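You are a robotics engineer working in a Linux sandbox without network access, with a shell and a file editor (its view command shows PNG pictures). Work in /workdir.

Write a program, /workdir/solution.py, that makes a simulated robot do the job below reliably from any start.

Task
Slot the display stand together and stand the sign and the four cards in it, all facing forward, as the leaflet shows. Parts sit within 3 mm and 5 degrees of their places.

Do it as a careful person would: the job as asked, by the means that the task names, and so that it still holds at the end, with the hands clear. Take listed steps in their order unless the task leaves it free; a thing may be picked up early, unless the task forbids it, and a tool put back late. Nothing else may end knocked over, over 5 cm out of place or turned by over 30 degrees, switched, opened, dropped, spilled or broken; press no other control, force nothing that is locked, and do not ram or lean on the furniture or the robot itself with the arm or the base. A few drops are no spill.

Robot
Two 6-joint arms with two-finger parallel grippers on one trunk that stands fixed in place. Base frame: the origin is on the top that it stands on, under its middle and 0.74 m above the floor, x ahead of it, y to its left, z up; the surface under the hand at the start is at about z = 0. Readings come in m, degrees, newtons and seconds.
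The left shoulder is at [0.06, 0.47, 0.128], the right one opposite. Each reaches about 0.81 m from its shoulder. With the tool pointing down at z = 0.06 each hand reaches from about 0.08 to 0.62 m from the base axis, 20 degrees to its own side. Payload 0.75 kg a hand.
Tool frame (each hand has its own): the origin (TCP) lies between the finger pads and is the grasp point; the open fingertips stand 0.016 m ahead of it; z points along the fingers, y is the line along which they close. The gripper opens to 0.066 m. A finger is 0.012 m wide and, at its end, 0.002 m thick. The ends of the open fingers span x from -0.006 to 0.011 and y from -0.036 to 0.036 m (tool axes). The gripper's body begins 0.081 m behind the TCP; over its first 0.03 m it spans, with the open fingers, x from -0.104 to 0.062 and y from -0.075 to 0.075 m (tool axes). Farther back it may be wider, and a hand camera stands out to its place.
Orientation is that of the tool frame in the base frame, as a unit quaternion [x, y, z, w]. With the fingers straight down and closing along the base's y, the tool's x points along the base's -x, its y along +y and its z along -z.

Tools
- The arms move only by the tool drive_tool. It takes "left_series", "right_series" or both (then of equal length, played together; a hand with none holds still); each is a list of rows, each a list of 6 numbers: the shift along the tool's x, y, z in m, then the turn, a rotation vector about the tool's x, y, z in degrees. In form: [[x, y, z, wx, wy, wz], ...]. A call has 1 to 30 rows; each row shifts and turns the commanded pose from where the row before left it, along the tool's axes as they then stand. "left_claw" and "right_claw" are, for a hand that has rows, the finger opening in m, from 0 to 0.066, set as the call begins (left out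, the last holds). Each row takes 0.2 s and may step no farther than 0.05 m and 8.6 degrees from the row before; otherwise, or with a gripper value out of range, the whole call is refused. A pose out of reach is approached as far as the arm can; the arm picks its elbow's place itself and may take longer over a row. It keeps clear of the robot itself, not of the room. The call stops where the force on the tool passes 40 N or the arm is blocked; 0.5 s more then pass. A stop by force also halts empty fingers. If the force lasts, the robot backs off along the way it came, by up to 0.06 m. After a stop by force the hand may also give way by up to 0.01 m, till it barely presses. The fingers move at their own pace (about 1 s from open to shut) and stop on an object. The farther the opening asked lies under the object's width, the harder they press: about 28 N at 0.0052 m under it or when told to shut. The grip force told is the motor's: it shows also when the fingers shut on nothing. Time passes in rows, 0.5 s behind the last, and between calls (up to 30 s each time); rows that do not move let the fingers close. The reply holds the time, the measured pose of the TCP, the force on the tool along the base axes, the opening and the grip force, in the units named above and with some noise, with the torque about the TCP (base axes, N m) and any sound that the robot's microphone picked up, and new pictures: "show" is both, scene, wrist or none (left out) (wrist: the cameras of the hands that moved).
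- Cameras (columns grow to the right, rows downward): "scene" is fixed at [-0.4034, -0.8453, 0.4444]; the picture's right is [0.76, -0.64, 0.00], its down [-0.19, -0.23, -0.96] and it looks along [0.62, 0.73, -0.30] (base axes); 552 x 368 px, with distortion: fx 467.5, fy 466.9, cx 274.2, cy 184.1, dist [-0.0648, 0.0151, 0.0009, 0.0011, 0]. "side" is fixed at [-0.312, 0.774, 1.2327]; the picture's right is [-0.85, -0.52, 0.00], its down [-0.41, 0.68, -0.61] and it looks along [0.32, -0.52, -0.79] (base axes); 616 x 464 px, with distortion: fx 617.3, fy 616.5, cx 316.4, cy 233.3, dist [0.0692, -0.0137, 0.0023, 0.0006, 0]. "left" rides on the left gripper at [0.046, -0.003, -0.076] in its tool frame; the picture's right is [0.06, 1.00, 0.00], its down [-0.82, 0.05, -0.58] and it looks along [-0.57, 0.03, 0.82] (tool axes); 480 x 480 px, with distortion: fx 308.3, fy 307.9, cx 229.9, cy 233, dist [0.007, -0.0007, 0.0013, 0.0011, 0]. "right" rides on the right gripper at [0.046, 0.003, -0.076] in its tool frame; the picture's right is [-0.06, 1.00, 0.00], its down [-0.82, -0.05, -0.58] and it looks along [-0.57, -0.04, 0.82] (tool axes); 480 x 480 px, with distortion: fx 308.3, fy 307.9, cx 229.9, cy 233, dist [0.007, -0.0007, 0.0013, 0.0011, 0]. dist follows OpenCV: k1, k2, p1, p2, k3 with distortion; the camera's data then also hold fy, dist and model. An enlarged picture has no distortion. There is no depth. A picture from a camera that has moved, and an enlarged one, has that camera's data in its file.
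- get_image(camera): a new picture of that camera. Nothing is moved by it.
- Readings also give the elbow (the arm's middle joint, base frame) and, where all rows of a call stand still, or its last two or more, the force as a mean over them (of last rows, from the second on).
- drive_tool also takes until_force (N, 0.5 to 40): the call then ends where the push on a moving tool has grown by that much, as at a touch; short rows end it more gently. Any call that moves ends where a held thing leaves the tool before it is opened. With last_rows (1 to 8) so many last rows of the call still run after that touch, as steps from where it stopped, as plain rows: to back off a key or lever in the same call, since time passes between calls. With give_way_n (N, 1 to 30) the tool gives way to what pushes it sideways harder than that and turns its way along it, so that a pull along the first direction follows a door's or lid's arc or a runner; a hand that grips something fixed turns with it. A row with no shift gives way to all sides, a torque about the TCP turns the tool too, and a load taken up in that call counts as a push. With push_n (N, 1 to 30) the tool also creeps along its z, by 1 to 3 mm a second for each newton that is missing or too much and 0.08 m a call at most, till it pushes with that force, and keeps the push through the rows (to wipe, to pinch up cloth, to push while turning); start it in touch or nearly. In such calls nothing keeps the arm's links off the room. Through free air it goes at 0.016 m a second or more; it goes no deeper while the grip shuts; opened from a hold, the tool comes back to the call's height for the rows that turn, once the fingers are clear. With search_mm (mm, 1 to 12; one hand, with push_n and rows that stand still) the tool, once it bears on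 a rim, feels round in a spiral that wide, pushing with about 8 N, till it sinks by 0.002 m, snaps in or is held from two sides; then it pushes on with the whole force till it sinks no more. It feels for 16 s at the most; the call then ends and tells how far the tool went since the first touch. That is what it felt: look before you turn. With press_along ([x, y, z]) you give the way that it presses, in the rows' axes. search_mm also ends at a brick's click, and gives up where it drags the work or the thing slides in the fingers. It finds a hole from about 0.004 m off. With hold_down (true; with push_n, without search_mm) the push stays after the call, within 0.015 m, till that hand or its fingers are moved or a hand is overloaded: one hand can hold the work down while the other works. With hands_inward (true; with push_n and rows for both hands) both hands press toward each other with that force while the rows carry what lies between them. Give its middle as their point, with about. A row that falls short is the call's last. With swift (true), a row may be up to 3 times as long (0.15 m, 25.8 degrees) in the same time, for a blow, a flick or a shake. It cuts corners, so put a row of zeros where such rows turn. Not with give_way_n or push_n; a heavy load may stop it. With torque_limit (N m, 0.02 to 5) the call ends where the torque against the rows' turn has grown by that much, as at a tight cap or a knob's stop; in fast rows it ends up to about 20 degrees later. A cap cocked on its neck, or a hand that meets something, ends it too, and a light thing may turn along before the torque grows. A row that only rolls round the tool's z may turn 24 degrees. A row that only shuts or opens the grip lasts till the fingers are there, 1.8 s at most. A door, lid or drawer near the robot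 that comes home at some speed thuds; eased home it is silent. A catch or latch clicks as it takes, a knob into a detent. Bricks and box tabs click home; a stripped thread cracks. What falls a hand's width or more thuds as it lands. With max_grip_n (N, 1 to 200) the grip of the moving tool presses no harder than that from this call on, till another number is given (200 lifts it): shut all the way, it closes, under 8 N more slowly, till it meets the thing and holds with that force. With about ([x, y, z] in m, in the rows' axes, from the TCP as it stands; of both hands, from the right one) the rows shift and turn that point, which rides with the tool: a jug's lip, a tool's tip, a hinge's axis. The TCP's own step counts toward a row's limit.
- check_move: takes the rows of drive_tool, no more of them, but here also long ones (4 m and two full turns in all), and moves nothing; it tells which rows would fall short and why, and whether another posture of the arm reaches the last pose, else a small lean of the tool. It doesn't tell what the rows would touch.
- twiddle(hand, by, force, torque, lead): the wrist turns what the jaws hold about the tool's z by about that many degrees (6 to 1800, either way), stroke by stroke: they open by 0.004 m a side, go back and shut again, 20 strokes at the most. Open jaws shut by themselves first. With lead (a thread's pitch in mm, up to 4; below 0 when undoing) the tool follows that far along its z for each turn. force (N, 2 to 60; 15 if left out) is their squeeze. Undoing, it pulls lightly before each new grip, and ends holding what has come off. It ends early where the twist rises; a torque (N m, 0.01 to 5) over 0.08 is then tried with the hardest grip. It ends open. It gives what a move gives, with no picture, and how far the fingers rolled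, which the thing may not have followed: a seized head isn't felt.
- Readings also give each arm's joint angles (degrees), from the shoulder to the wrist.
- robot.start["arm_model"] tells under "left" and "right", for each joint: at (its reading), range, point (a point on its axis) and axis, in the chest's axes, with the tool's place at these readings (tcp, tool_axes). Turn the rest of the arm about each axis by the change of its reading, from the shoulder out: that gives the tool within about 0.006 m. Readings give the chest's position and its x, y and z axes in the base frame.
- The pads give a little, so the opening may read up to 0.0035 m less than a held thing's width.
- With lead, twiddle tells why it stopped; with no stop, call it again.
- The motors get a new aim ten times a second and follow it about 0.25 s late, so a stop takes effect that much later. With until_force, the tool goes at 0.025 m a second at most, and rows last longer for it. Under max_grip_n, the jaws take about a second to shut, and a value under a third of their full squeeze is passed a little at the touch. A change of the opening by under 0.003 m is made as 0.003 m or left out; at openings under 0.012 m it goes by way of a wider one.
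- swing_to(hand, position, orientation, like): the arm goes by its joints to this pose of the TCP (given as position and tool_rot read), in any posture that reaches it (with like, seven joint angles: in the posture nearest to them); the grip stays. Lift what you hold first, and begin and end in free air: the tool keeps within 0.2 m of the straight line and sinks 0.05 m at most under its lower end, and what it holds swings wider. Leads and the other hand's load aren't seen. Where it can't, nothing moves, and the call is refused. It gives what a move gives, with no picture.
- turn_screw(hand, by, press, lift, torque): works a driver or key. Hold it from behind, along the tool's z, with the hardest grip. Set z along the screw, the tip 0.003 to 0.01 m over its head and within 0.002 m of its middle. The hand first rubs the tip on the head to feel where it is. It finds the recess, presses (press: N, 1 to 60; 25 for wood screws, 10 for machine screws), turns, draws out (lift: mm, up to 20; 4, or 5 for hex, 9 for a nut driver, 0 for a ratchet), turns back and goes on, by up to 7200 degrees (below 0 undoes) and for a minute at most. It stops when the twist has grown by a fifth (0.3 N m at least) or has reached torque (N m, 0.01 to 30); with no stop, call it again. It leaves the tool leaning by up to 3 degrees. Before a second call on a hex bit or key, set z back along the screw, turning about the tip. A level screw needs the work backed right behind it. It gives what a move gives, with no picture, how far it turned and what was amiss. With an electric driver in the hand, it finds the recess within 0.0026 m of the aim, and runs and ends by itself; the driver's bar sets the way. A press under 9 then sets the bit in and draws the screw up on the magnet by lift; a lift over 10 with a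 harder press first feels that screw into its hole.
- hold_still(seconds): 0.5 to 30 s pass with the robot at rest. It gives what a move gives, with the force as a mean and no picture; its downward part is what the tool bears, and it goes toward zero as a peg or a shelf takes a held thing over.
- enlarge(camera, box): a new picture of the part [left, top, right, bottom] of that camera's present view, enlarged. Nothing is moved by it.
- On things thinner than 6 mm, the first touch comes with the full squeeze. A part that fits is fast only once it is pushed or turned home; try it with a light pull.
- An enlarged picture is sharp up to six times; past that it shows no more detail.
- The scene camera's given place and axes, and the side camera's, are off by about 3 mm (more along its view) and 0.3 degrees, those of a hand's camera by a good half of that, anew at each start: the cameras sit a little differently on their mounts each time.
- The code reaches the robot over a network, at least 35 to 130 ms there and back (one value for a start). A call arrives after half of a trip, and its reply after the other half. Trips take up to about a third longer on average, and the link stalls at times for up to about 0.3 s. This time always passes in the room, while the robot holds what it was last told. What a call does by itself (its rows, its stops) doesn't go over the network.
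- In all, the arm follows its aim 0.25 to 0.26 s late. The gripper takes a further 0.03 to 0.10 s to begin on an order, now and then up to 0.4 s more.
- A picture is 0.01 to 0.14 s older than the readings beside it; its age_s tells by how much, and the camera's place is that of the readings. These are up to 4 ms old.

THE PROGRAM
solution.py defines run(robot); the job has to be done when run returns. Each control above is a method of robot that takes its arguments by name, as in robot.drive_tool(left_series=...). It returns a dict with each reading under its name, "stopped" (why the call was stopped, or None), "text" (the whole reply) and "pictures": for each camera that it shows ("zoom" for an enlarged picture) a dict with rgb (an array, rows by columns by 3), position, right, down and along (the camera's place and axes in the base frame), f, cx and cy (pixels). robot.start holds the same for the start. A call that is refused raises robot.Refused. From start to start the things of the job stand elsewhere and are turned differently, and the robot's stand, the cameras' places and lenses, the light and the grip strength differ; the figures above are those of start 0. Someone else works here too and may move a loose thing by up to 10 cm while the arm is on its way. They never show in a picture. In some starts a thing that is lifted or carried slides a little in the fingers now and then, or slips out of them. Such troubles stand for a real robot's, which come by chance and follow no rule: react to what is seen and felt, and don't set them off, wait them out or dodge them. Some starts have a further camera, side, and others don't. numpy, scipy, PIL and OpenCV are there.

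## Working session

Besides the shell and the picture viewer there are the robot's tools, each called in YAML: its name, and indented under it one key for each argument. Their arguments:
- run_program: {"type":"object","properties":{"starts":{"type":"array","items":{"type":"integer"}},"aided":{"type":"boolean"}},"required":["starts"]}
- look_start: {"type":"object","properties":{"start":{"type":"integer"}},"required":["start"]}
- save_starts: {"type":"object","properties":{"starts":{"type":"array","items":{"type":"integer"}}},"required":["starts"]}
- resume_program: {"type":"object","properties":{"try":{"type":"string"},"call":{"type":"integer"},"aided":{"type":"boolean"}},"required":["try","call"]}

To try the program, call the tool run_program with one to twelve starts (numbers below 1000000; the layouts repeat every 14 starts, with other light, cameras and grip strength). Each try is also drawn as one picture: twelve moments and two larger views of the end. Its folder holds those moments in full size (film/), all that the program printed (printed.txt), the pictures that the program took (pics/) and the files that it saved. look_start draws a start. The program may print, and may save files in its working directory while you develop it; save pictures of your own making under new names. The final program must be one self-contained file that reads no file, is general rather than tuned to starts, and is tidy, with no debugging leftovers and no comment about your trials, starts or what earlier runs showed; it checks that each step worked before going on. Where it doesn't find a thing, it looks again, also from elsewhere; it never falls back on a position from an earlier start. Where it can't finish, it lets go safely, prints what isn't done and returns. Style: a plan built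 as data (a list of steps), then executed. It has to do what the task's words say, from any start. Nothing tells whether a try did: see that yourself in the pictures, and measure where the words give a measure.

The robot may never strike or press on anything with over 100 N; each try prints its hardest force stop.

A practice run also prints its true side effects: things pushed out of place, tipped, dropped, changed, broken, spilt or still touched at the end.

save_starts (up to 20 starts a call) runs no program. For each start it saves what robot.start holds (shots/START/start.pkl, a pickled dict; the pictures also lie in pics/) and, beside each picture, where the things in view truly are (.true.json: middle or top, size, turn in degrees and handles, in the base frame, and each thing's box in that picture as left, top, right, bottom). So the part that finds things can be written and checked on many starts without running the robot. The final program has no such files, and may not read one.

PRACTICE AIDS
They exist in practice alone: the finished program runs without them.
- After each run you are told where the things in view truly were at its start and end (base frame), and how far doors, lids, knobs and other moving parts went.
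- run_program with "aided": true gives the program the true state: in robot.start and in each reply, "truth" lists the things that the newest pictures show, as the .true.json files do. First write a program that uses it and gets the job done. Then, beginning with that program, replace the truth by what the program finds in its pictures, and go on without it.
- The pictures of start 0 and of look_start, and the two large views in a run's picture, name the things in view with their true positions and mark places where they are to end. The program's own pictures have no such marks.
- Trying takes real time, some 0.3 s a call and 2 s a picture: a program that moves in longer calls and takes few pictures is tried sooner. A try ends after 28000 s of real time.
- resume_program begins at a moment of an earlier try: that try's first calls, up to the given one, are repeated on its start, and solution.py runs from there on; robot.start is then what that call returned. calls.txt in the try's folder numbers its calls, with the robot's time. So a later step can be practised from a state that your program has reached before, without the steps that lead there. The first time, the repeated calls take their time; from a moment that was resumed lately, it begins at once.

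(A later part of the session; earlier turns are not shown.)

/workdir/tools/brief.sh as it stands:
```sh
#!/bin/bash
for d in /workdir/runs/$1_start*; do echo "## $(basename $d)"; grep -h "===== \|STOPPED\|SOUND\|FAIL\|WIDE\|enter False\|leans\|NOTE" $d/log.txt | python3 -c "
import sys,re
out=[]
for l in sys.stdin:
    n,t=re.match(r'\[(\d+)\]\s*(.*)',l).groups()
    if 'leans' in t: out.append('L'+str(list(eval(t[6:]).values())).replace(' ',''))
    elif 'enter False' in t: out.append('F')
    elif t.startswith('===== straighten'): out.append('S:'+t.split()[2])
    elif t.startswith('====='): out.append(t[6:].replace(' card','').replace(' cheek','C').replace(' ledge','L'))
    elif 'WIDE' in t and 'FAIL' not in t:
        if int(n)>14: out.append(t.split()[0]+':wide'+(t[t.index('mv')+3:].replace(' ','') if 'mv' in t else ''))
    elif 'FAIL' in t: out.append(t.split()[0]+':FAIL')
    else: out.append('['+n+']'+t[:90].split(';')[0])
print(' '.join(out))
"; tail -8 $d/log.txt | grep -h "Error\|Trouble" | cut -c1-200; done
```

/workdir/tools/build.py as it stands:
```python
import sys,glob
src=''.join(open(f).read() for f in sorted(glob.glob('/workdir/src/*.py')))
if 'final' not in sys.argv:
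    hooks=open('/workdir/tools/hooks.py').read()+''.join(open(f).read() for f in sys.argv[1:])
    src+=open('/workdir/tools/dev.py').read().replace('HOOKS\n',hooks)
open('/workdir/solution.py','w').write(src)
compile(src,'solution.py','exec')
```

```bash
cd /workdir && cat src/g_job.py tools/dev.py tools/hooks.py
```

```text
# ---------------------------------------------------------------- the job

ATTEMPTS, ROUNDS = 9, 20                    # at one step, and at straightening
QUARTER, TOPPLE = 90 * DEG, 58 * DEG        # turns of a ledge: onto its next face, and till it falls there
PINCH, LOOSE, FORK = 0.004, 0.0065, 0.018   # finger openings around a plate
FULL_LEAN, PROPPED = 4.8 * DEG, 2 * DEG     # leans of a plate: against its slot's wall, and on a finger


class Job:
    """Carries out the steps of the plan."""

    def __init__(self, robot):
        self.world = World(robot)
        self.belief, self.arms = self.world.belief, self.world.arms
        self.chosen = {"plinth": self.world.plinth}
        self.done, self.unseen, self.home = [], [], None

    def cast(self, step):
        """The step's part and the arm that handles it."""
        return self.chosen[step.name], self.arms[step.kind.side]

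    def holds(self, step):
        part, arm = self.cast(step)
        return part.rides_on(arm.hand)

    def grips(self, step):
        """Whether the fingers stand as far apart as the part is wide between them, less what the pads give."""
        part, arm = self.cast(step)
        across = np.abs(arm.hand.pose[:3, 1] @ part.pose[:3, :3]).argmax()
        width = np.ptp(part.shape.points[:, across])
        return max(width - 0.0021, 0.0002) < arm.opening < width + 0.001

    def seat(self, step, height=0.0):
        return self.chosen[step.host].pose @ rigid(step.seat) @ flat(0, 0, height)

    def offset(self, step):
        """The part's shift and turn from its seat."""
        return twist(inverse(self.seat(step)) @ self.chosen[step.name].pose)

    def in_place(self, step):
        offset = self.offset(step)
        return offset[2] < 0.002 and np.linalg.norm(offset[:2]) < 0.003 and abs(offset[3]) < 2 * DEG

    def lean(self, step):
        return self.offset(step)[4]

    def upright(self, step):
        return not step.kind.lean or abs(self.lean(step)) < step.kind.lean

    def roll(self, step):
        """The turn about its length, in whole quarters, that a ledge lies in."""
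        up = self.chosen[step.name].pose[2]
        return round(np.arctan2(-up[0], up[2]) / QUARTER) * QUARTER if step.kind is LEDGE else 0

    # ------------------------------------------------------------ looking at the stand

    def watch(self, side):
        """Puts a hand where its camera sees the front of the stand from the side."""
        x, y = self.world.plinth.pose[:2, 3]
        view = (pointing_down(max(x - 0.19, -0.03), y + 0.19, 0.2, -44, -20) if side == "left"
                else pointing_down(max(x - 0.11, 0.04), y - 0.21, 0.2, 60, -12))
        arm = self.arms[side]
        if np.linalg.norm((arm.hand.pose - view)[:3, 3]) > 0.025:
            self.world.view_from(arm, view)
        return arm

    def sight(self, step):
        """Measures, with both hands' cameras, how the step's part lies to its seat."""
        world, (part, arm) = self.world, self.cast(step)
        watcher = self.watch(OTHER[arm.side])
        outline = part.shape.points[::10]
        shots = [watcher.shoot(np.r_[apply(part.pose, outline), apply(self.seat(step), outline)]), arm.shoot()]
        self.belief.blur(world.plinth, spread(0.4, 0.4, 0, 0, 0, 0.2))
        if self.holds(step):
            self.belief.blur(part, spread(0.3, 0.02, 0.3, step.kind.wobble / 3, 0.3, step.kind.wobble / 3), arm.hand)
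            slight, large = [(part, SLID, arm.hand)], (part, SKEWED, arm.hand)
        else:
            self.belief.blur(part, spread(0.3, 0.3, 0.3, 0.3, 0.3, 0.3))
            slight, large = [], (part, TIPPED)
        stand = [self.chosen[name] for name in ("plinth", *(done.name for done in self.done if not done.kind.lean))]
        wanted = [part, max(stand, key=lambda member: world.in_view(shots, member))]
        if not world.look(shots, wanted, *slight) and not world.look(shots, wanted, large, (world.plinth, NUDGED)):
            raise Trouble(f"the {step.name} or the stand is not where it should be")

    # ------------------------------------------------------------ taking

    def take(self, step):
        """Looks at the part from close by, grips it where the fingers have room, and lifts it a little."""
        world, kind, (part, arm) = self.world, step.kind, self.cast(step)
        grasps = [rolled(-self.roll(step)) @ grasp for grasp in kind.grasps]
        above, expected = kind.top + 0.036 - kind.grasps[0][2, 3], part.pose
        world.view_from(arm, raised(part.pose @ grasps[0], above), kind.top + 0.06)
        self.belief.blur(part, spread(0.5, 0.5, 0.1, 0.1, 0.1, 0.3))
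        seen = world.look([arm.shoot()], [part], (part, NUDGED))
        if not seen or kind is LEDGE and np.linalg.norm((part.pose - expected)[:3, 3]) > 0.008:
            raise Trouble(f"the {step.name} is not where it was")
        self.home = part.parent, part.local
        arm.move(raised(part.pose @ grasps[0], above - 0.006), opening=kind.gap)
        grasp = min(grasps, key=lambda grasp: world.headroom(arm, part.pose @ grasp, -0.001))
        arm.move(raised(part.pose @ grasp, kind.top + 0.024 - kind.grasps[0][2, 3]), 0.0025)
        arm.move(part.pose @ grasp, 0.0015, pace=0.01)
        arm.grip(0)
        if not self.grips(step):
            raise Trouble(f"the {step.name} was not gripped")
        part.attach(arm.hand)
        held, closing = twist(grasp @ part.local), np.abs(grasp[:3, 1])
        world.put(part, arm.hand, inverse(grasp) @ rigid(held[:3] * (1 - closing), held[3:] * closing),
                  spread(2, 0.2, 2, kind.wobble, 1.5, kind.wobble), arm.hand)
        arm.move(raised(arm.hand.pose, 0.025), pace=0.008)

    def turn_over(self, step):
        """Lets a ledge that is not upright topple onto its next face, on the block that the cheeks stood in."""
        world, (part, arm), roll = self.world, self.cast(step), self.roll(step)
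        way = -1 if roll == QUARTER else 1
        spot = world.groups["board"].pose @ flat(-0.03 * way, 0)
        pose = spot @ rolled(roll + way * TOPPLE) @ inverse(part.local)
        world.travel(arm, raised(pose, 0.02))
        arm.move(raised(pose, 0.001), pace=0.005)
        arm.grip(arm.opening + 0.009)
        world.put(part, None, spot @ rolled(roll + way * QUARTER), NUDGED)
        arm.move(arm.hand.pose @ flat(0, 0, -0.05), pace=0.008)

    # ------------------------------------------------------------ fitting

    def lead(self, step, height, shift=0.0):
        """The part's pose on its way in, shifted so far toward one finger.

        A card leads with its inner corner, which cannot tip the ledge.
        """
        outward = np.sign(step.seat[1]) if step.kind.lean else 0
        aside = shift * step.kind.grasps[0][:3, 1] - (0, 0.0006 * outward, 0)
        return self.seat(step, height) @ rigid(aside, (2 * DEG * outward, 0, 0))

    def over(self, step, height, shift=0.0, ahead=0.0, aside=0.0):
        """The hand's pose that holds the part on its way in, or so far in front of and beside that."""
        return self.lead(step, height, shift) @ flat(-ahead, aside) @ inverse(self.chosen[step.name].local)

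    def carry(self, step):
        """Takes the part over its seat, a little off so that the hand's camera sees both."""
        kind, arm = step.kind, self.arms[step.kind.side]
        self.watch(OTHER[arm.side])
        aside = 0.006 if arm.side == "left" else -0.006
        self.world.travel(arm, self.over(step, kind.clear + 0.023, ahead=0.012, aside=aside))
        self.sight(step)

    def enter(self, step, shift):
        """Leads the part's foot into its fit and tells whether it went in."""
        kind, (part, arm) = step.kind, self.cast(step)
        foot = Frame(part, flat(0, 0, kind.foot))
        mouth = kind.foot + kind.entry
        arm.move(self.over(step, kind.clear + 0.011, ahead=0.001), 0.002)
        arm.move(self.over(step, kind.entry + 0.006), pace=0.004)
        self.sight(step)
        for press in (0.003, 0.004, 0.005, 0.006, 0.007, 0.008):
            arm.line_up(foot, self.lead(step, mouth, shift), kind.play)
            arm.lower(foot, self.lead(step, mouth - press, shift))
            if self.offset(step)[2] < kind.entry - 0.003:
                arm.follow(arm.path([self.over(step, -0.002, shift)], 0.003), learn=False)
                break
        self.sight(step)
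        return self.offset(step)[2] < 0.55 * kind.entry

    def settle(self, step):
        """The part is no longer held: it lies about on its seat."""
        sigma = spread(0.5, 0.8, 1.5, 0.7, 2.5 if step.kind.lean else 1, 0.4)
        self.world.put(self.chosen[step.name], self.chosen[step.host], rigid(step.seat), sigma)

    def withdraw(self, step):
        """Opens the fingers a little and lifts them off the part."""
        kind, arm = step.kind, self.arms[step.kind.side]
        if kind.lean and arm.opening < PINCH:
            arm.grip(LOOSE)
        if arm.opening < kind.release - 0.003:
            arm.grip(kind.release)
        arm.move(raised(arm.hand.pose, kind.top + 0.04 - kind.grasps[0][2, 3]), pace=0.012)

    def fit(self, step):
        """Puts the held part in, lets go and checks that it sits there."""
        self.carry(step)
        if not any(self.enter(step, shift) for shift in (0, 0, 0.0013, -0.0013)):
            raise Trouble(f"the {step.name} does not go in")
        self.settle(step)
        self.withdraw(step)
        self.sight(step)
        if not self.in_place(step):
            raise Trouble(f"the {step.name} does not sit in its place")

    # ------------------------------------------------------------ one step, with its mishaps

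    def lose(self, step):
        """The part has left the fingers. A ledge may lie anywhere below; others are looked for in the slots."""
        part = self.chosen[step.name]
        if step.kind is LEDGE:
            self.world.put(part, None, part.pose, TUMBLED)
        elif np.linalg.norm(self.offset(step)[:2]) < 0.03:
            self.settle(step)
        else:
            self.world.put(part, *self.home, spread(1.5, 1.5, 1.5, 1, 2, 1))

    def recover(self, step):
        """Backs off and looks anew: for the stand if the part is in the hand, else for the part.

        A ledge in the hand is also set down again, to be taken afresh.
        """
        part, arm = self.cast(step)
        if self.holds(step):
            arm.move(raised(arm.hand.pose, 0.03), pace=0.008)
            self.world.find(self.world.plinth)
        if step.kind is LEDGE:
            self.put_back(step)
            for height in (0.24, 0.18):
                x, y, _ = apply(part.pose, (0, 0, step.kind.top / 2))
                heading = np.arctan2(-part.pose[0, 1], part.pose[1, 1])
                self.world.find(part, (arm.side, flat(x, y, 0, heading) @ pointing_down(0, 0.06, height, -90)))
        elif not self.holds(step):
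            self.withdraw(step)
            self.world.find(part)

    def put_back(self, step):
        """Lets go of the part; if the hand still holds it, then where it was taken."""
        part, arm = self.cast(step)
        if self.holds(step):
            with suppress(Trouble):
                pose = Frame(*self.home).pose @ inverse(part.local)
                self.world.travel(arm, raised(pose, 0.025))
                arm.move(raised(pose, 0.016), 0.001)
                arm.move(pose, pace=0.004)
            part.attach(None)
        self.withdraw(step)

    def do(self, step):
        """Takes and fits the step's part, and begins again from a new look if that goes wrong."""
        self.chosen[step.name] = next(part for part in self.world.parts
                                      if step.name.endswith(part.name) and part not in self.chosen.values())
        for attempt in range(ATTEMPTS):
            try:
                if attempt:
                    self.recover(step)
                if not self.holds(step):
                    self.take(step)
                if self.roll(step):
                    self.turn_over(step)
                    continue
                self.fit(step)
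                self.done.append(step)
                return
            except Trouble as trouble:
                print(f"{step.name}, attempt {attempt + 1}: {trouble}")
                if isinstance(trouble, Slipped) or self.holds(step) and not self.grips(step):
                    self.lose(step)
        self.put_back(step)
        raise Trouble(f"the {step.name} could not be fitted")

    # ------------------------------------------------------------ finishing

    def inspect(self):
        """Looks at the plates in the stand from both sides, and from elsewhere for one that does not show."""
        points = np.concatenate([apply(part.pose, part.shape.points[::10]) for part in self.chosen.values()])
        shots = [self.watch(side).shoot(points) for side in self.arms]
        self.belief.blur(self.world.plinth, spread(1, 1, 0, 0, 0, 0.5))
        self.unseen = []
        for step in self.done:
            if step.kind.lean:
                part = self.chosen[step.name]
                self.belief.blur(part, spread(0.3, 0.3, 0.1, 0.1, 3, 0.2))
                if not self.world.look(shots, [part], (part, TIPPED)):
                    self.unseen.append(step)
        for step in self.unseen.copy():
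            with suppress(Trouble):
                self.world.find(self.chosen[step.name])
                self.unseen.remove(step)

    def straighten(self, step):
        """Tips a leaning plate upright with one finger.

        At full lean its foot lies against the slot's other wall, and that wall then keeps it from falling on.
        """
        kind, arm = step.kind, self.arms[step.kind.side]
        way, lever, free = np.sign(self.lean(step)), kind.top - 0.008, FORK / 2 - 0.001

        def fork(lean, aside=0.0, height=0.004):
            grasp = kind.grasps[0]
            return self.seat(step) @ flat(way * (lean * lever + aside), 0, kind.top + height - grasp[2, 3]) @ grasp

        arm.grip(FORK)
        self.world.travel(arm, fork(abs(self.lean(step)), height=0.036), 0.2)
        self.sight(step)
        arm.move(fork(way * self.lean(step), height=0.024), 0.0015)
        arm.move(fork(way * self.lean(step)), pace=0.006)
        if way * self.lean(step) < FULL_LEAN - DEG:
            arm.move(fork(FULL_LEAN, 0.002), pace=0.003, opening=LOOSE)
        arm.move(fork(PROPPED, -free), pace=0.002, opening=FORK)
        for _ in range(5):
            self.settle(step)
            self.sight(step)
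            short = way * self.lean(step)
            if short < 0.4 * DEG or arm.opening < LOOSE:
                break
            arm.grip(max(arm.opening - min(2 * short * lever, 0.004), PINCH))
        arm.grip(FORK)
        arm.move(raised(arm.hand.pose, 0.035), pace=0.008)

    def finish(self):
        """Straightens leaning plates, the front ones first, till a look finds all of them upright."""
        for _ in range(ROUNDS):
            self.inspect()
            leaning = [step for step in self.done if step not in self.unseen and not self.upright(step)]
            if not leaning:
                return
            try:
                self.straighten(leaning[-1])
            except Trouble as trouble:
                print(f"{leaning[-1].name}, straightening: {trouble}")
                self.withdraw(leaning[-1])
        self.inspect()

    def undone(self):
        return [step.name for step in PLAN
                if step not in self.done or step in self.unseen or not (self.in_place(step) and self.upright(step))]


def run(robot):
    job = Job(robot)
    try:
        job.world.survey()
        for step in PLAN:
            job.do(step)
        job.finish()
    except Trouble as trouble:
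        print(f"Stopped: {trouble}")
    undone = job.undone()
    if undone:
        print("Not done: " + ", ".join(undone))
    else:
        print("The stand is together, with the sign and the four cards in it.")


# ---- development hooks (not part of the final program)
import pickle, time, traceback, copy
from PIL import Image
np.set_printoptions(precision=2, suppress=True, linewidth=220, floatmode='fixed', sign=' ')
LOG = []; DEV = dict(calls=0, looks=0, job=None)
def say(*a): LOG.append(f"[{DEV['calls']}] " + ' '.join(str(x) for x in a))
def six(t): return np.r_[t[:3] * 1000, t[3:] / DEG]
def overlay(shot, bodies, scene):
    im = np.clip(shot.raw, 0, 255).astype(np.uint8).copy()
    for b in bodies:
        e = visible_edges(shot, b, scene, 9)
        if not len(e['index']): continue
        o, s = edge_candidates(shot, e, np.full(len(e['index']), 4.))
        noise = np.hypot(0.6, 0.12e-3 * shot.f / e["points"][:, 2])
        m = (s * np.exp(-0.25 * (o / noise[:, None]) ** 2)).max(1)
        for u, mm in zip(e['pixels'], m):
            cv2.circle(im, tuple(np.int32(np.round(u * 16))), 14, (0, 255, 0) if mm > 0.4 else (255, 0, 0), -1, cv2.LINE_AA, 4)
    return im[::-1, ::-1]
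def wrap(cls, name, after=None, before=None):
    old = getattr(cls, name)
    def new(self, *a, **k):
        if before: before(self, *a, **k)
        r = old(self, *a, **k)
        if after: after(self, r, *a, **k)
        return r
    setattr(cls, name, new)
wrap(Shot, '__init__', lambda s, r, p, c: setattr(s, 'raw', p['rgb']))
def frames_of(j): return list(dict.fromkeys([*j.belief.frames, *j.world.scene]))
def dump_state(j, shots=(), wanted=(), doubts=()):
    frames = frames_of(j); ix = lambda f: None if f is None else frames.index(f)
    return dict(start=DEV['start'], chosen={k: ix(f) for k, f in j.chosen.items()}, done=[s.name for s in j.done], calls=DEV['calls'], looks=DEV['looks'], home=j.home and (ix(j.home[0]), j.home[1]),
                arms={s: {k: copy.deepcopy(v) for k, v in a.__dict__.items() if isinstance(v, (np.ndarray, float, int, type(None))) and k != 'robot'} for s, a in j.arms.items()},
                frames=[(f.name, ix(f.parent), f.local.copy(), getattr(f, 'angles', None), getattr(f, 'errors', None)) for f in frames],
                cover=j.belief.cover.copy(), found=[ix(f) for f in j.world.found], wanted=[ix(f) for f in wanted],
                doubts=[[ix(x) if isinstance(x, Frame) else x for x in d] for d in doubts],
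                shots=[(ix(s.camera), s.f, s.centre, cv2.imencode('.png', s.raw)[1]) for s in shots])
def before_fit(w, shots, wanted, doubts):
    DEV['t'] = time.process_time(); DEV['prior'] = [inverse(shots[0].camera.pose) @ x.pose for x in wanted]
    DEV['blob'] = dump_state(DEV['job'], shots, wanted, doubts); DEV['belief'] = w.belief
def after_fit(w, f, shots, wanted, doubts):
    DEV['looks'] += 1; n = DEV['looks']; f.place(f.state)
    DEV['line'] = (f'{time.process_time() - DEV["t"]:.1f}s z2={f.state @ f.state:.0f}' + (' WIDE ' if f.belief is not w.belief else ' ')
        + ' '.join(f"{'*' if b in wanted else ''}{b.name[:4]}:{f.support[b] * 100:.0f}/{f.seen[b]}" for b in f.bodies)
        + (f" mv {six(twist(inverse(DEV['prior'][0]) @ inverse(shots[0].camera.pose) @ wanted[0].pose)).round(1).tolist()}" if wanted else ''))
    Image.fromarray(np.concatenate([overlay(s, f.bodies, w.scene) for s in shots], 1)).save(f'look{n:03d}.jpg', quality=92)
    f.place(0 * f.state); pickle.dump(DEV['blob'], open(f'look{n:03d}.pkl', 'wb'))
wrap(World, 'best_fit', after_fit, before_fit)
wrap(World, 'look', lambda w, ok, *a, **k: say(f"look{DEV['looks']}", 'OK' if ok else 'FAIL', DEV['line']))
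wrap(Job, '__init__', lambda j, r, robot: DEV.update(job=j))
def snap(j, *a):
    pickle.dump(dump_state(j), open(f"snap{DEV['calls']:04d}.pkl", 'wb'))
def fill(j, b):
    for a in j.arms.values(): a.expect_drift()
    fr = frames_of(j)
    for f, (name, p, local, ang, err) in zip(fr, b['frames']):
        f.name = name; f.parent = None if p is None else fr[p]; f.local = local
        if ang is not None: f.angles = ang; f.shift(err)
    j.belief.cover = b['cover']; j.world.found = {fr[i] for i in b['found']}; j.chosen = {k: fr[i] for k, i in b['chosen'].items()}
    j.done = [s for s in PLAN if s.name in b['done']]
    if b.get('home'): j.home = (None if b['home'][0] is None else fr[b['home'][0]], b['home'][1])
    for s, d in b['arms'].items(): j.arms[s].__dict__.update(d)
    return fr
def restore(robot, path):
    b = pickle.load(open(path, 'rb')); robot.start = DEV['start'] = b['start']; DEV.update(calls=b['calls'], looks=b['looks'])
    j = Job(robot); fill(j, b)
    return j
MOVES = []
def before_follow(a, path, *x, **k): DEV['f'] = (a.joints.angles.copy(), a.aim.copy(), a.bias.copy())
def after_follow(a, r, path, *x, **k): MOVES.append((DEV['calls'], a.side, *DEV['f'], np.array(path), a.aim.copy(), a.joints.angles.copy(), k.get('learn', True), DEV['last'][a.side + '_ft_force']))
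wrap(Arm, 'follow', after_follow, before_follow)
class Spy:
    def __init__(s, robot): s._r = robot; s.start = robot.start; s.Refused = robot.Refused
    def __getattr__(s, name):
        def call(**k):
            r = getattr(s._r, name)(**k); DEV['calls'] += 1; DEV['last'] = r
            if 'out of reach' in r.get('text', ''): say('NOTE short', [l[-150:] for l in r['text'].split('\n') if 'out of reach' in l])
            if r.get('stopped'): say('STOPPED', r['stopped'])
            if 'sound' in r.get('text', '') or 'heard' in r.get('text', ''): say('SOUND', [l for l in r['text'].split('\n') if 'sound' in l or 'heard' in l])
            return r
        return call
HOOKS
plain_run = run
def run(robot):
    if 'arm_model' in robot.start: DEV['start'] = {k: v if k != 'pictures' else {c: {a: b for a, b in p.items() if a != 'rgb'} for c, p in v.items()} for k, v in robot.start.items()}
    try: plain_run(Spy(robot))
    except Exception as e:
        say(traceback.format_exc()); print('EXC', repr(e)[:200])
    j = DEV['job']; snap(j); pickle.dump(MOVES, open('moves.pkl', 'wb'))
    for s, a in j.arms.items(): say(s, 'errors', a.joints.errors / DEG, 'mount', six(twist(inverse(a.mount) @ a.camera.local)), 'bias', (a.bias / DEG).ravel())
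    open('log.txt', 'w').write('\n'.join(LOG) + '\n')
r1 = lambda v: np.round(v, 1).tolist()
wrap(Job, 'do', None, lambda j, step: (say('=====', step.name), snap(j)))
wrap(Job, 'finish', None, lambda j: (say('===== finish'), snap(j)))
wrap(Job, 'straighten', None, lambda j, s: (say('===== straighten', s.name), snap(j)))
wrap(World, 'find', None, lambda w, p, *v: v or say('===== FIND', p.name))
wrap(Job, 'recover', None, lambda j, s: (say('===== recover'), snap(j)))
wrap(Job, 'turn_over', None, lambda j, s: (say('===== turn', j.roll(s) / DEG), snap(j)))
wrap(World, 'hunt', lambda w, r, s, l, n: say('  hunt', r1(six(twist(l.pose))), f'{time.process_time() - DEV["t0"]:.0f}s'), lambda w, *a: DEV.update(t0=time.process_time()))
plain_print = print
def print(*a): say('NOTE', *a); plain_print(*a)
wrap(Job, 'inspect', lambda j, r: say('  leans', {s.name: r1(j.offset(s)[4] / DEG) for s in j.done if s.kind.lean}))
wrap(Arm, 'move', lambda a, r, goal, *x, **k: say('  move', a.side, r1(goal[:3, 3] * 1000), 'err', r1(six(twist(inverse(goal) @ a.hand.pose)))))
wrap(Arm, 'grip', lambda a, r, o: say('  grip', o, a.opening, DEV['last'][a.side + '_finger_force']))
wrap(Job, 'sight', lambda j, r, s: say('  offset', r1(six(j.offset(s))), *(('inhand', r1(six(twist(s.kind.grasps[0] @ j.chosen[s.name].local)))) if j.chosen[s.name].parent is j.arms[s.kind.side].hand else ())))
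wrap(Arm, 'line_up', lambda a, r, f, g, p: say('  line_up', r1(six(a.course(f, g)[1])), 'z', r1((f.pose - g)[2, 3] * 1000)))
wrap(Job, 'enter', lambda j, r, s, sh: say('  enter', r, sh))
wrap(Arm, 'lower', lambda a, r, f, g: say('  lower', r1(six(twist(inverse(g) @ f.pose))), 'goal z', r1(g[2, 3] * 1000)))
wrap(Arm, 'gauge', lambda a, r, s: say('  gauge', a.side, r1(six(twist(inverse(a.mount) @ a.camera.local))), 'jaws', r1(six(twist(a.jaws.local)))))
```

```bash
cd /workdir && cp -r src old/src6 && python3 tools/build.py && wc -l solution.py && cat tools/ends.py && cat scratch/truth026.py | head -40
```

```text
1571 solution.py
import sys,glob,pickle,numpy as np
sys.path.insert(0,'/workdir/tools')
np.set_printoptions(precision=1,suppress=True,linewidth=200,floatmode='fixed',sign=' ')
NOM={'front ledge':(-44,0),'middle ledge':(0,0),'top ledge':(44,0),'sign':(44,0),'purple card':(0,41),'yellow card':(0,-41),'green card':(-44,41),'pink card':(-44,-41)}
H={'sign':.061,'ledge':.011,'card':.0525}
for d in sorted(glob.glob(f'/workdir/runs/{sys.argv[1]}_start*')):
    b=pickle.load(open(sorted(glob.glob(d+'/snap*.pkl'))[-1],'rb'))
    fr=b['frames']
    def pose(i): return fr[i][2] if fr[i][1] is None else pose(fr[i][1])@fr[i][2]
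    P=np.linalg.inv(pose(b['chosen']['plinth']))
    out=[]
    for n,(x,y) in NOM.items():
        if n not in b['chosen']: continue
        m=(P@pose(b['chosen'][n])@[0,0,H[n.split()[-1]],1])[:2]*1000-(x,y)
        out.append(n[:3]+str(m).replace('  ',' '))
    print(d.split('_')[-1].ljust(8),' '.join(out))
import numpy as np
np.set_printoptions(precision=1,suppress=True,linewidth=200,floatmode='fixed',sign=' ')
T={14:[(184,-13,-104),(141,-3),(184,-14),(227,-24),(226,-24),(194,25),(174,-54),(151,37),(131,-43)],
43:[(156,-6,-93),(112,-4),(156,-6),(200,-8),(199,-9),(158,35),(155,-46),(114,37),(110,-45)],
44:[(140,15,-96),(96,19),(140,15),(184,10),(183,11),(143,56),(135,-26),(100,60),(92,-22)],
45:[(179,3,-87),(134,1),(178,3),(222,5),(222,4),(177,44),(181,-38),(132,42),(136,-40)],
46:[(163,-14,-82),(119,-21),(163,-14),(206,-8),(207,-8),(157,27),(166,-55),(114,19),(125,-61)],
47:[(174,-10,-87),(130,-12),(174,-10),(218,-8),(216,-7),(173,31),(176,-51),(128,30),(132,-53)],
48:[(181,-8,-95),(138,-4),(182,-8),(226,-12),(224,-12),(185,33),(178,-48),(141,37),(134,-45)],
49:[(165,-10,-89),(121,-11),(165,-10),(209,-10),(207,-10),(165,31),(167,-51),(122,31),(123,-52)],
5:[(174,-10,-87),(130,-13),(174,-11),(218,-8),(217,-9),(172,30),(177,-51),(127,28),(132,-53)],
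50:[(151,-11,-90),(107,-11),(151,-11),(195,-11),(194,-12),(151,31),(151,-52),(107,30),(107,-52)],
51:[(186,-4,-90),(143,-4),(187,-4),(231,-4),(230,-4),(186,37),(187,-45),(142,37),(143,-45)],
52:[(166,-3,-86),(123,-5),(167,-2),(210,0),(209,0),(163,39),(170,-43),(120,36),(127,-45)]}
N=[(-44,0),(0,0),(44,0),(44,0),(0,41),(0,-41),(-44,41),(-44,-41)]
for k,(p,*r) in T.items():
    a=np.radians(p[2]+90);R=np.array([[np.cos(a),-np.sin(a)],[np.sin(a),np.cos(a)]])
    e=(np.array(r)-p[:2])@R-N
    print(f'true {k}'.ljust(8),' '.join(n+str(x).replace('  ',' ') for n,x in zip('fro mid top sig pur yel gre pin'.split(),e)),'max %.1f'%np.linalg.norm(e,axis=1).max())
```

run_program:
  starts: [63,64,65,66,67,68]

```text
start 63: the program ran to its end; ended at 588 s after 387 calls; force stops 0; side effects: none; picture: runs/028_start63/film.png
truly, at the start (base frame, m): oak plinth middle [0.165, -0.013, 0.01], turned -89.0 degrees; stepped cheek middle [0.209, 0.27, 0.054], turned -94.0 degrees; stepped cheek middle [0.204, 0.2, 0.054], turned -94.0 degrees; slotted ledge middle [-0.005, 0.253, 0.019], turned -93.0 degrees; slotted ledge middle [0.051, 0.245, 0.019], turned -96.0 degrees; slotted ledge middle [0.107, 0.238, 0.019], turned -92.0 degrees; green stall card middle [0.081, -0.311, 0.061], turned -97.0 degrees; pink stall card middle [0.024, -0.198, 0.061], turned -97.0 degrees; purple stall card middle [0.011, -0.303, 0.061], turned -97.0 degrees; yellow stall card middle [0.094, -0.206, 0.061], turned -97.0 degrees; stall sign middle [0.16, -0.268, 0.069], turned -97.0 degrees; lantern post middle [0.305, -0.517, 0.065], turned -90.0 degrees; lantern post middle [0.25, -0.517, 0.065], turned -90.0 degrees; letter i type block middle [0.377, 0.495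, 0.02], turned -98.0 degrees; purple lantern panel middle [0.356, -0.545, 0.057], turned -90.0 degrees; letter b type block middle [0.377, 0.429, 0.02], turned -96.0 degrees
truly, at the end (base frame, m): oak plinth middle [0.165, -0.011, 0.01], turned -89.0 degrees; stepped cheek middle [0.165, 0.049, 0.054], turned -89.0 degrees; stepped cheek middle [0.167, -0.071, 0.054], turned -89.0 degrees; slotted ledge middle [0.21, -0.01, 0.098], turned -89.0 degrees; slotted ledge middle [0.166, -0.011, 0.068], turned -89.0 degrees; slotted ledge middle [0.122, -0.012, 0.038], turned -89.0 degrees; green stall card middle [0.12, 0.029, 0.09], turned -89.0 degrees; pink stall card middle [0.123, -0.054, 0.09], turned -89.0 degrees; purple stall card middle [0.166, 0.03, 0.12], turned -89.0 degrees; yellow stall card middle [0.167, -0.052, 0.12], turned -89.0 degrees; stall sign middle [0.211, -0.01, 0.158], turned -89.0 degrees; stall card rack middle [0.089, -0.261, 0.01], turned -96.0 degrees; stand parts board middle [0.127, 0.241, 0.01], turned -94.0 degrees; green t-shirt middle [0.304, -0.292, 0.023], its own corners (two of the hem, then the upper outer ends) [[0.215, -0.312, 0.002], [0.285, -0.371, 0.015], [0.359, -0.38, 0.011], [0.269, -0.191, 0.001]], the middle of its top edge [0.411, -0.325, 0.014], 24% lying open; lantern post middle [0.25, -0.517, 0.065], turned -90.0 degrees; lantern post middle [0.305, -0.517, 0.065], turned -90.0 degrees
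green card, straightening: the right arm fell short of its way
The stand is together, with the sign and the four cards in it.

start 64: the program ran to its end; ended at 598 s after 382 calls; force stops 0; side effects: none; picture: runs/028_start64/film.png
truly, at the start (base frame, m): oak plinth middle [0.151, -0.011, 0.01], turned -90.0 degrees; stepped cheek middle [0.196, 0.266, 0.054], turned -91.0 degrees; stepped cheek middle [0.195, 0.196, 0.054], turned -91.0 degrees; slotted ledge middle [-0.017, 0.239, 0.019], turned -90.0 degrees; slotted ledge middle [0.039, 0.234, 0.019], turned -93.0 degrees; slotted ledge middle [0.095, 0.229, 0.019], turned -90.0 degrees; green stall card middle [0.064, -0.301, 0.061], turned -93.0 degrees; pink stall card middle [0.0, -0.191, 0.061], turned -93.0 degrees; purple stall card middle [-0.006, -0.297, 0.061], turned -93.0 degrees; yellow stall card middle [0.07, -0.195, 0.061], turned -93.0 degrees; stall sign middle [0.14, -0.252, 0.069], turned -93.0 degrees; letter i type block middle [0.377, 0.495, 0.02], turned -98.0 degrees; letter b type block middle [0.377, 0.429, 0.02], turned -96.0 degrees; brass wedge middle [0.441, 0.495, 0.018], turned -95.0 degrees; letter m type block middle [0.313, 0.495, 0.02], turned -87.0 degrees; type board middle [0.345, 0.462, 0.004], turned -90.0 degrees
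truly, at the end (base frame, m): oak plinth middle [0.151, -0.008, 0.01], turned -90.0 degrees; stepped cheek middle [0.151, 0.051, 0.054], turned -90.0 degrees; stepped cheek middle [0.151, -0.069, 0.054], turned -90.0 degrees; slotted ledge middle [0.195, -0.009, 0.098], turned -90.0 degrees; slotted ledge middle [0.151, -0.009, 0.068], turned -90.0 degrees; slotted ledge middle [0.107, -0.009, 0.038], turned -90.0 degrees; green stall card middle [0.107, 0.032, 0.09], turned -89.0 degrees; pink stall card middle [0.108, -0.05, 0.09], turned -90.0 degrees; purple stall card middle [0.151, 0.032, 0.12], turned -90.0 degrees; yellow stall card middle [0.152, -0.051, 0.12], turned -90.0 degrees; stall sign middle [0.194, -0.009, 0.158], turned -90.0 degrees; stall card rack middle [0.068, -0.25, 0.01], turned -93.0 degrees; stand parts board middle [0.115, 0.233, 0.01], turned -91.0 degrees; green t-shirt middle [0.304, -0.292, 0.023], its own corners (two of the hem, then the upper outer ends) [[0.215, -0.312, 0.002], [0.285, -0.371, 0.015], [0.359, -0.38, 0.011], [0.269, -0.191, 0.001]], the middle of its top edge [0.411, -0.325, 0.014], 24% lying open; lantern post middle [0.25, -0.517, 0.065], turned -90.0 degrees; crescent type block middle [0.249, 0.429, 0.02], turned -86.0 degrees
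top ledge, attempt 1: stopped in row 9 (left hand): the held thing left the tool; the commanded pose is now the measured one
The stand is together, with the sign and the four cards in it.

start 65: the program ran to its end; ended at 709 s after 487 calls; force stops 0; side effects: none; picture: runs/028_start65/film.png
truly, at the start (base frame, m): oak plinth middle [0.185, -0.006, 0.01], turned -90.0 degrees; stepped cheek middle [0.195, 0.28, 0.054], turned -85.0 degrees; stepped cheek middle [0.201, 0.21, 0.054], turned -85.0 degrees; slotted ledge middle [-0.014, 0.231, 0.019], turned -84.0 degrees; slotted ledge middle [0.042, 0.232, 0.019], turned -87.0 degrees; slotted ledge middle [0.098, 0.232, 0.019], turned -84.0 degrees; green stall card middle [0.062, -0.303, 0.061], turned -94.0 degrees; pink stall card middle [0.0, -0.192, 0.061], turned -94.0 degrees; purple stall card middle [-0.008, -0.298, 0.061], turned -94.0 degrees; yellow stall card middle [0.07, -0.198, 0.061], turned -94.0 degrees; stall sign middle [0.139, -0.256, 0.069], turned -94.0 degrees; letter i type block middle [0.377, 0.495, 0.02], turned -98.0 degrees; letter b type block middle [0.377, 0.429, 0.02], turned -96.0 degrees; brass wedge middle [0.441, 0.495, 0.018], turned -95.0 degrees; letter m type block middle [0.313, 0.495, 0.02], turned -87.0 degrees; type board middle [0.345, 0.462, 0.004], turned -90.0 degrees
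truly, at the end (base frame, m): oak plinth middle [0.187, -0.018, 0.01], turned -87.0 degrees; stepped cheek middle [0.184, 0.042, 0.054], turned -87.0 degrees; stepped cheek middle [0.191, -0.078, 0.054], turned -87.0 degrees; slotted ledge middle [0.231, -0.016, 0.098], turned -87.0 degrees; slotted ledge middle [0.187, -0.018, 0.068], turned -87.0 degrees; slotted ledge middle [0.143, -0.02, 0.038], turned -87.0 degrees; green stall card middle [0.141, 0.02, 0.09], turned -87.0 degrees; pink stall card middle [0.146, -0.061, 0.09], turned -87.0 degrees; purple stall card middle [0.185, 0.023, 0.12], turned -87.0 degrees; yellow stall card middle [0.189, -0.059, 0.12], turned -87.0 degrees; stall sign middle [0.231, -0.017, 0.158], turned -87.0 degrees; stall card rack middle [0.068, -0.25, 0.01], turned -94.0 degrees; stand parts board middle [0.118, 0.238, 0.01], turned -85.0 degrees; green t-shirt middle [0.304, -0.292, 0.023], its own corners (two of the hem, then the upper outer ends) [[0.215, -0.312, 0.002], [0.285, -0.371, 0.015], [0.359, -0.38, 0.011], [0.269, -0.191, 0.001]], the middle of its top edge [0.411, -0.325, 0.014], 24% lying open; lantern post middle [0.25, -0.517, 0.065], turned -90.0 degrees; lantern post middle [0.305, -0.517, 0.065], turned -90.0 degrees
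front ledge, attempt 1: the front ledge or the stand is not where it should be
The stand is together, with the sign and the four cards in it.

start 66: the program ran to its end; ended at 623 s after 444 calls; force stops 0; side effects: none; picture: runs/028_start66/film.png
truly, at the start (base frame, m): oak plinth middle [0.165, -0.002, 0.01], turned -86.0 degrees; stepped cheek middle [0.212, 0.28, 0.054], turned -88.0 degrees; stepped cheek middle [0.215, 0.21, 0.054], turned -88.0 degrees; slotted ledge middle [0.002, 0.242, 0.019], turned -87.0 degrees; slotted ledge middle [0.058, 0.24, 0.019], turned -90.0 degrees; slotted ledge middle [0.114, 0.238, 0.019], turned -87.0 degrees; green stall card middle [0.097, -0.294, 0.061], turned -89.0 degrees; pink stall card middle [0.024, -0.189, 0.061], turned -89.0 degrees; purple stall card middle [0.027, -0.295, 0.061], turned -89.0 degrees; yellow stall card middle [0.094, -0.188, 0.061], turned -89.0 degrees; stall sign middle [0.169, -0.239, 0.069], turned -89.0 degrees; green t-shirt middle [0.304, -0.292, 0.023], its own corners (two of the hem, then the upper outer ends) [[0.215, -0.312, 0.002], [0.285, -0.371, 0.015], [0.359, -0.38, 0.011], [0.269, -0.191, 0.001]], the middle of its top edge [0.411, -0.325, 0.014], 24% lying open; display stand leaflet middle [0.546, -0.118, 0.133], turned -92.0 degrees; lantern post middle [0.305, -0.517, 0.065], turned -90.0 degrees; lantern post middle [0.25, -0.517, 0.065], turned -90.0 degrees; stand parts board middle [0.134, 0.242, 0.01], turned -88.0 degrees
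truly, at the end (base frame, m): oak plinth middle [0.166, 0.004, 0.01], turned -86.0 degrees; stepped cheek middle [0.161, 0.063, 0.054], turned -86.0 degrees; stepped cheek middle [0.17, -0.056, 0.054], turned -86.0 degrees; slotted ledge middle [0.209, 0.007, 0.098], turned -86.0 degrees; slotted ledge middle [0.165, 0.003, 0.068], turned -86.0 degrees; slotted ledge middle [0.121, 0.001, 0.038], turned -86.0 degrees; green stall card middle [0.118, 0.041, 0.09], turned -86.0 degrees; pink stall card middle [0.124, -0.04, 0.09], turned -86.0 degrees; purple stall card middle [0.163, 0.045, 0.12], turned -86.0 degrees; yellow stall card middle [0.168, -0.038, 0.12], turned -86.0 degrees; stall sign middle [0.209, 0.007, 0.158], turned -86.0 degrees; stall card rack middle [0.097, -0.241, 0.01], turned -88.0 degrees; stand parts board middle [0.134, 0.243, 0.01], turned -88.0 degrees; green t-shirt middle [0.304, -0.292, 0.023], its own corners (two of the hem, then the upper outer ends) [[0.215, -0.312, 0.002], [0.285, -0.371, 0.015], [0.359, -0.38, 0.011], [0.269, -0.191, 0.001]], the middle of its top edge [0.411, -0.325, 0.014], 24% lying open; lantern post middle [0.25, -0.517, 0.065], turned -90.0 degrees; crescent type block middle [0.249, 0.429, 0.02], turned -86.0 degrees
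The stand is together, with the sign and the four cards in it.

start 67: the program ran to its end; ended at 555 s after 399 calls; force stops 0; side effects: none; picture: runs/028_start67/film.png
truly, at the start (base frame, m): oak plinth middle [0.186, -0.013, 0.01], turned -87.0 degrees; stepped cheek middle [0.201, 0.275, 0.054], turned -94.0 degrees; stepped cheek middle [0.196, 0.205, 0.054], turned -94.0 degrees; slotted ledge middle [-0.012, 0.26, 0.019], turned -93.0 degrees; slotted ledge middle [0.043, 0.252, 0.019], turned -96.0 degrees; slotted ledge middle [0.099, 0.243, 0.019], turned -93.0 degrees; green stall card middle [0.072, -0.306, 0.061], turned -95.0 degrees; pink stall card middle [0.012, -0.194, 0.061], turned -95.0 degrees; purple stall card middle [0.002, -0.299, 0.061], turned -95.0 degrees; yellow stall card middle [0.082, -0.2, 0.061], turned -95.0 degrees; stall sign middle [0.15, -0.26, 0.069], turned -95.0 degrees; letter i type block middle [0.377, 0.495, 0.02], turned -98.0 degrees; letter b type block middle [0.377, 0.429, 0.02], turned -96.0 degrees; brass wedge middle [0.441, 0.495, 0.018], turned -95.0 degrees; letter m type block middle [0.313, 0.495, 0.02], turned -87.0 degrees; type board middle [0.345, 0.462, 0.004], turned -90.0 degrees
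truly, at the end (base frame, m): oak plinth middle [0.187, -0.015, 0.01], turned -87.0 degrees; stepped cheek middle [0.184, 0.045, 0.054], turned -87.0 degrees; stepped cheek middle [0.19, -0.075, 0.054], turned -87.0 degrees; slotted ledge middle [0.231, -0.013, 0.098], turned -87.0 degrees; slotted ledge middle [0.188, -0.015, 0.068], turned -87.0 degrees; slotted ledge middle [0.143, -0.018, 0.038], turned -87.0 degrees; green stall card middle [0.141, 0.023, 0.09], turned -87.0 degrees; pink stall card middle [0.145, -0.059, 0.09], turned -87.0 degrees; purple stall card middle [0.185, 0.026, 0.12], turned -87.0 degrees; yellow stall card middle [0.19, -0.057, 0.12], turned -87.0 degrees; stall sign middle [0.23, -0.014, 0.158], turned -87.0 degrees; stall card rack middle [0.08, -0.254, 0.01], turned -95.0 degrees; stand parts board middle [0.119, 0.246, 0.01], turned -94.0 degrees; green t-shirt middle [0.304, -0.292, 0.023], its own corners (two of the hem, then the upper outer ends) [[0.215, -0.312, 0.002], [0.285, -0.371, 0.015], [0.359, -0.38, 0.011], [0.269, -0.191, 0.001]], the middle of its top edge [0.411, -0.325, 0.014], 24% lying open; lantern post middle [0.25, -0.517, 0.065], turned -90.0 degrees; lantern post middle [0.305, -0.517, 0.065], turned -90.0 degrees
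The stand is together, with the sign and the four cards in it.

start 68: the program ran to its end; ended at 506 s after 342 calls; force stops 0; side effects: none; picture: runs/028_start68/film.png
truly, at the start (base frame, m): oak plinth middle [0.138, -0.006, 0.01], turned -88.0 degrees; stepped cheek middle [0.205, 0.275, 0.054], turned -88.0 degrees; stepped cheek middle [0.208, 0.205, 0.054], turned -88.0 degrees; slotted ledge middle [-0.006, 0.235, 0.019], turned -87.0 degrees; slotted ledge middle [0.051, 0.234, 0.019], turned -90.0 degrees; slotted ledge middle [0.107, 0.232, 0.019], turned -86.0 degrees; green stall card middle [0.065, -0.299, 0.061], turned -100.0 degrees; pink stall card middle [0.013, -0.183, 0.061], turned -100.0 degrees; purple stall card middle [-0.004, -0.288, 0.061], turned -100.0 degrees; yellow stall card middle [0.082, -0.195, 0.061], turned -100.0 degrees; stall sign middle [0.146, -0.26, 0.069], turned -100.0 degrees; letter i type block middle [0.377, 0.495, 0.02], turned -98.0 degrees; letter b type block middle [0.377, 0.429, 0.02], turned -96.0 degrees; brass wedge middle [0.441, 0.495, 0.018], turned -95.0 degrees; lantern post middle [0.305, -0.517, 0.065], turned -90.0 degrees; letter m type block middle [0.313, 0.495, 0.02], turned -87.0 degrees
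truly, at the end (base frame, m): oak plinth middle [0.138, -0.006, 0.01], turned -88.0 degrees; stepped cheek middle [0.135, 0.055, 0.054], turned -87.0 degrees; stepped cheek middle [0.141, -0.065, 0.054], turned -87.0 degrees; slotted ledge middle [0.182, -0.004, 0.098], turned -88.0 degrees; slotted ledge middle [0.138, -0.005, 0.068], turned -87.0 degrees; slotted ledge middle [0.094, -0.007, 0.038], turned -88.0 degrees; green stall card middle [0.093, 0.034, 0.09], turned -87.0 degrees; pink stall card middle [0.096, -0.049, 0.09], turned -87.0 degrees; purple stall card middle [0.137, 0.036, 0.12], turned -87.0 degrees; yellow stall card middle [0.141, -0.046, 0.12], turned -88.0 degrees; stall sign middle [0.18, -0.003, 0.158], turned -88.0 degrees; stall card rack middle [0.075, -0.248, 0.01], turned -100.0 degrees; stand parts board middle [0.127, 0.237, 0.01], turned -88.0 degrees; green t-shirt middle [0.304, -0.292, 0.023], its own corners (two of the hem, then the upper outer ends) [[0.215, -0.312, 0.002], [0.285, -0.371, 0.015], [0.359, -0.38, 0.011], [0.269, -0.191, 0.001]], the middle of its top edge [0.411, -0.325, 0.014], 24% lying open; lantern post middle [0.25, -0.517, 0.065], turned -90.0 degrees; crescent type block middle [0.249, 0.429, 0.02], turned -86.0 degrees
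The stand is together, with the sign and the four cards in it.
```

```bash
cd /workdir && tools/brief.sh 028; python3 tools/ends.py 028; ls runs/028_start65 | head; cat runs/028_start65/printed.txt
```

```text
## 028_start63
rightC leftC frontL middleL topL sign purple yellow green look48:wide[-2.4,4.3,-0.0,0.0,0.0,0.2] pink finish look59:wide[0.9,-0.3,-1.3,0.4,-0.2,0.7] L[-5.5,0.1,0.5,2.2,-0.4] S:green [338]NOTE short ["ght hand out of reach, approached as far as the arm can: row 1 (row 1: the ar [338]NOTE green card, straightening: the right arm fell short of its way look68:wide[0.9,1.0,0.4,-0.4,0.1,0.5] L[-5.5,-0.0,0.6,-0.6,-5.7] S:pink L[-5.5,0.2,0.2,-0.6,-0.5] S:sign L[0.9,0.2,0.4,-0.5,-0.5] [387]NOTE The stand is together, with the sign and the four cards in it.
## 028_start64
rightC leftC frontL middleL topL [149]STOPPED stopped in row 9 (left hand): the held thing left the tool [149]NOTE top ledge, attempt 1: stopped in row 9 (left hand): the held thing left the tool recover sign purple yellow green pink look56:wide[-3.0,0.4,1.3,0.2,-0.3,0.6] finish look63:wide[1.1,-0.9,-0.4,0.7,0.5,-0.0] L[5.3,0.3,0.4,-0.1,-0.0] S:sign L[-0.5,0.3,-0.1,-0.1,-0.2] [382]NOTE The stand is together, with the sign and the four cards in it.
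## 028_start65
rightC leftC frontL look19:FAIL look20:FAIL [90]NOTE front ledge, attempt 1: the front ledge or the stand is not where it should be recover FIND plinth look21:wide[2.4,-13.3,-0.7,-0.3,0.0,2.8] middleL topL F F look40:wide[-0.1,0.1,-3.3,0.4,-0.1,-0.1] sign purple yellow look54:wide[-0.1,1.8,-6.8,-0.1,0.0,-0.1] green pink finish look68:wide[-0.2,-1.2,-0.2,-0.0,0.7,-0.3] L[5.8,0.4,0.1,-0.3,0.0] S:sign L[-5.2,0.2,0.2,-0.3,-0.2] S:sign L[1.8,0.2,0.1,-0.3,-0.2] S:sign L[0.1,0.2,0.1,-0.3,-0.3] [487]NOTE The stand is together, with the sign and the four cards in it.
## 028_start66
rightC look11:wide[5.6,0.9,-1.1,0.4,-6.6,0.1] F leftC frontL middleL topL F sign purple yellow green pink finish L[-0.2,0.6,0.6,3.5,2.3] S:pink L[0.0,0.5,0.4,4.3,0.0] S:green L[0.2,0.5,0.2,-0.4,-0.2] [444]NOTE The stand is together, with the sign and the four cards in it.
## 028_start67
rightC F leftC frontL middleL topL F sign purple yellow green look55:wide[0.1,-2.0,0.3,-1.6,0.0,-0.0] pink finish look63:wide[-0.3,0.1,0.9,-0.0,0.3,-0.2] L[1.8,0.2,0.4,-0.3,-0.4] S:sign L[-0.5,0.3,0.2,-0.4,-0.3] [399]NOTE The stand is together, with the sign and the four cards in it.
## 028_start68
rightC leftC frontL middleL topL sign purple yellow green pink finish look59:wide[0.6,-0.0,-1.3,0.6,-0.3,1.0] L[5.5,-0.1,0.2,-0.2,-0.2] S:sign L[-0.9,0.0,0.2,-0.2,-0.3] [342]NOTE The stand is together, with the sign and the four cards in it.
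start63  fro[ 0.4 -0.4] mid[ 0.5 -0.1] top[ 0.3 0.1] sig[ 1.1 -0.2] pur[ 1.5 -1.5] yel[ 2.0 1.8] gre[-0.0 -0.2] pin[ 0.4 -0.4]
start64  fro[ 0.6 -0.4] mid[ 0.3 -0.3] top[ 0.0 -0.4] sig[-1.3 -1.0] pur[ 0.4 -0.6] yel[ 0.9 -0.9] gre[ 0.7 -0.6] pin[ 0.9 -0.9]
start65  fro[-0.4 -0.4] mid[-0.2 -0.1] top[-0.5 -0.5] sig[-1.4 -1.4] pur[ 1.6 -2.0] yel[-0.6 -0.4] gre[-0.6 -0.7] pin[-0.1 -0.4]
start66  fro[-0.1 -0.4] mid[-0.7 -0.4] top[-0.7 -0.4] sig[-1.2 -0.0] pur[ 0.3 -0.1] yel[-0.7 -0.7] gre[-0.8 -0.2] pin[-0.7 0.0]
start67  fro[ 0.3 -0.4] mid[ 0.3 -0.5] top[ 0.1 -0.2] sig[-1.4 -0.9] pur[ 0.5 -0.1] yel[ 0.2 -0.7] gre[ 0.2 -1.1] pin[-0.0 -0.5]
start68  fro[ 0.6 -0.1] mid[ 0.3 0.3] top[-0.1 -0.2] sig[-1.7 0.0] pur[ 1.4 -1.3] yel[ 0.9 0.8] gre[ 0.7 0.1] pin[ 0.3 -0.5]
calls.txt
film
film.png
log.txt
look001.jpg
look001.pkl
look002.jpg
look002.pkl
look003.jpg
look003.pkl
front ledge, attempt 1: the front ledge or the stand is not where it should be
The stand is together, with the sign and the four cards in it.
```

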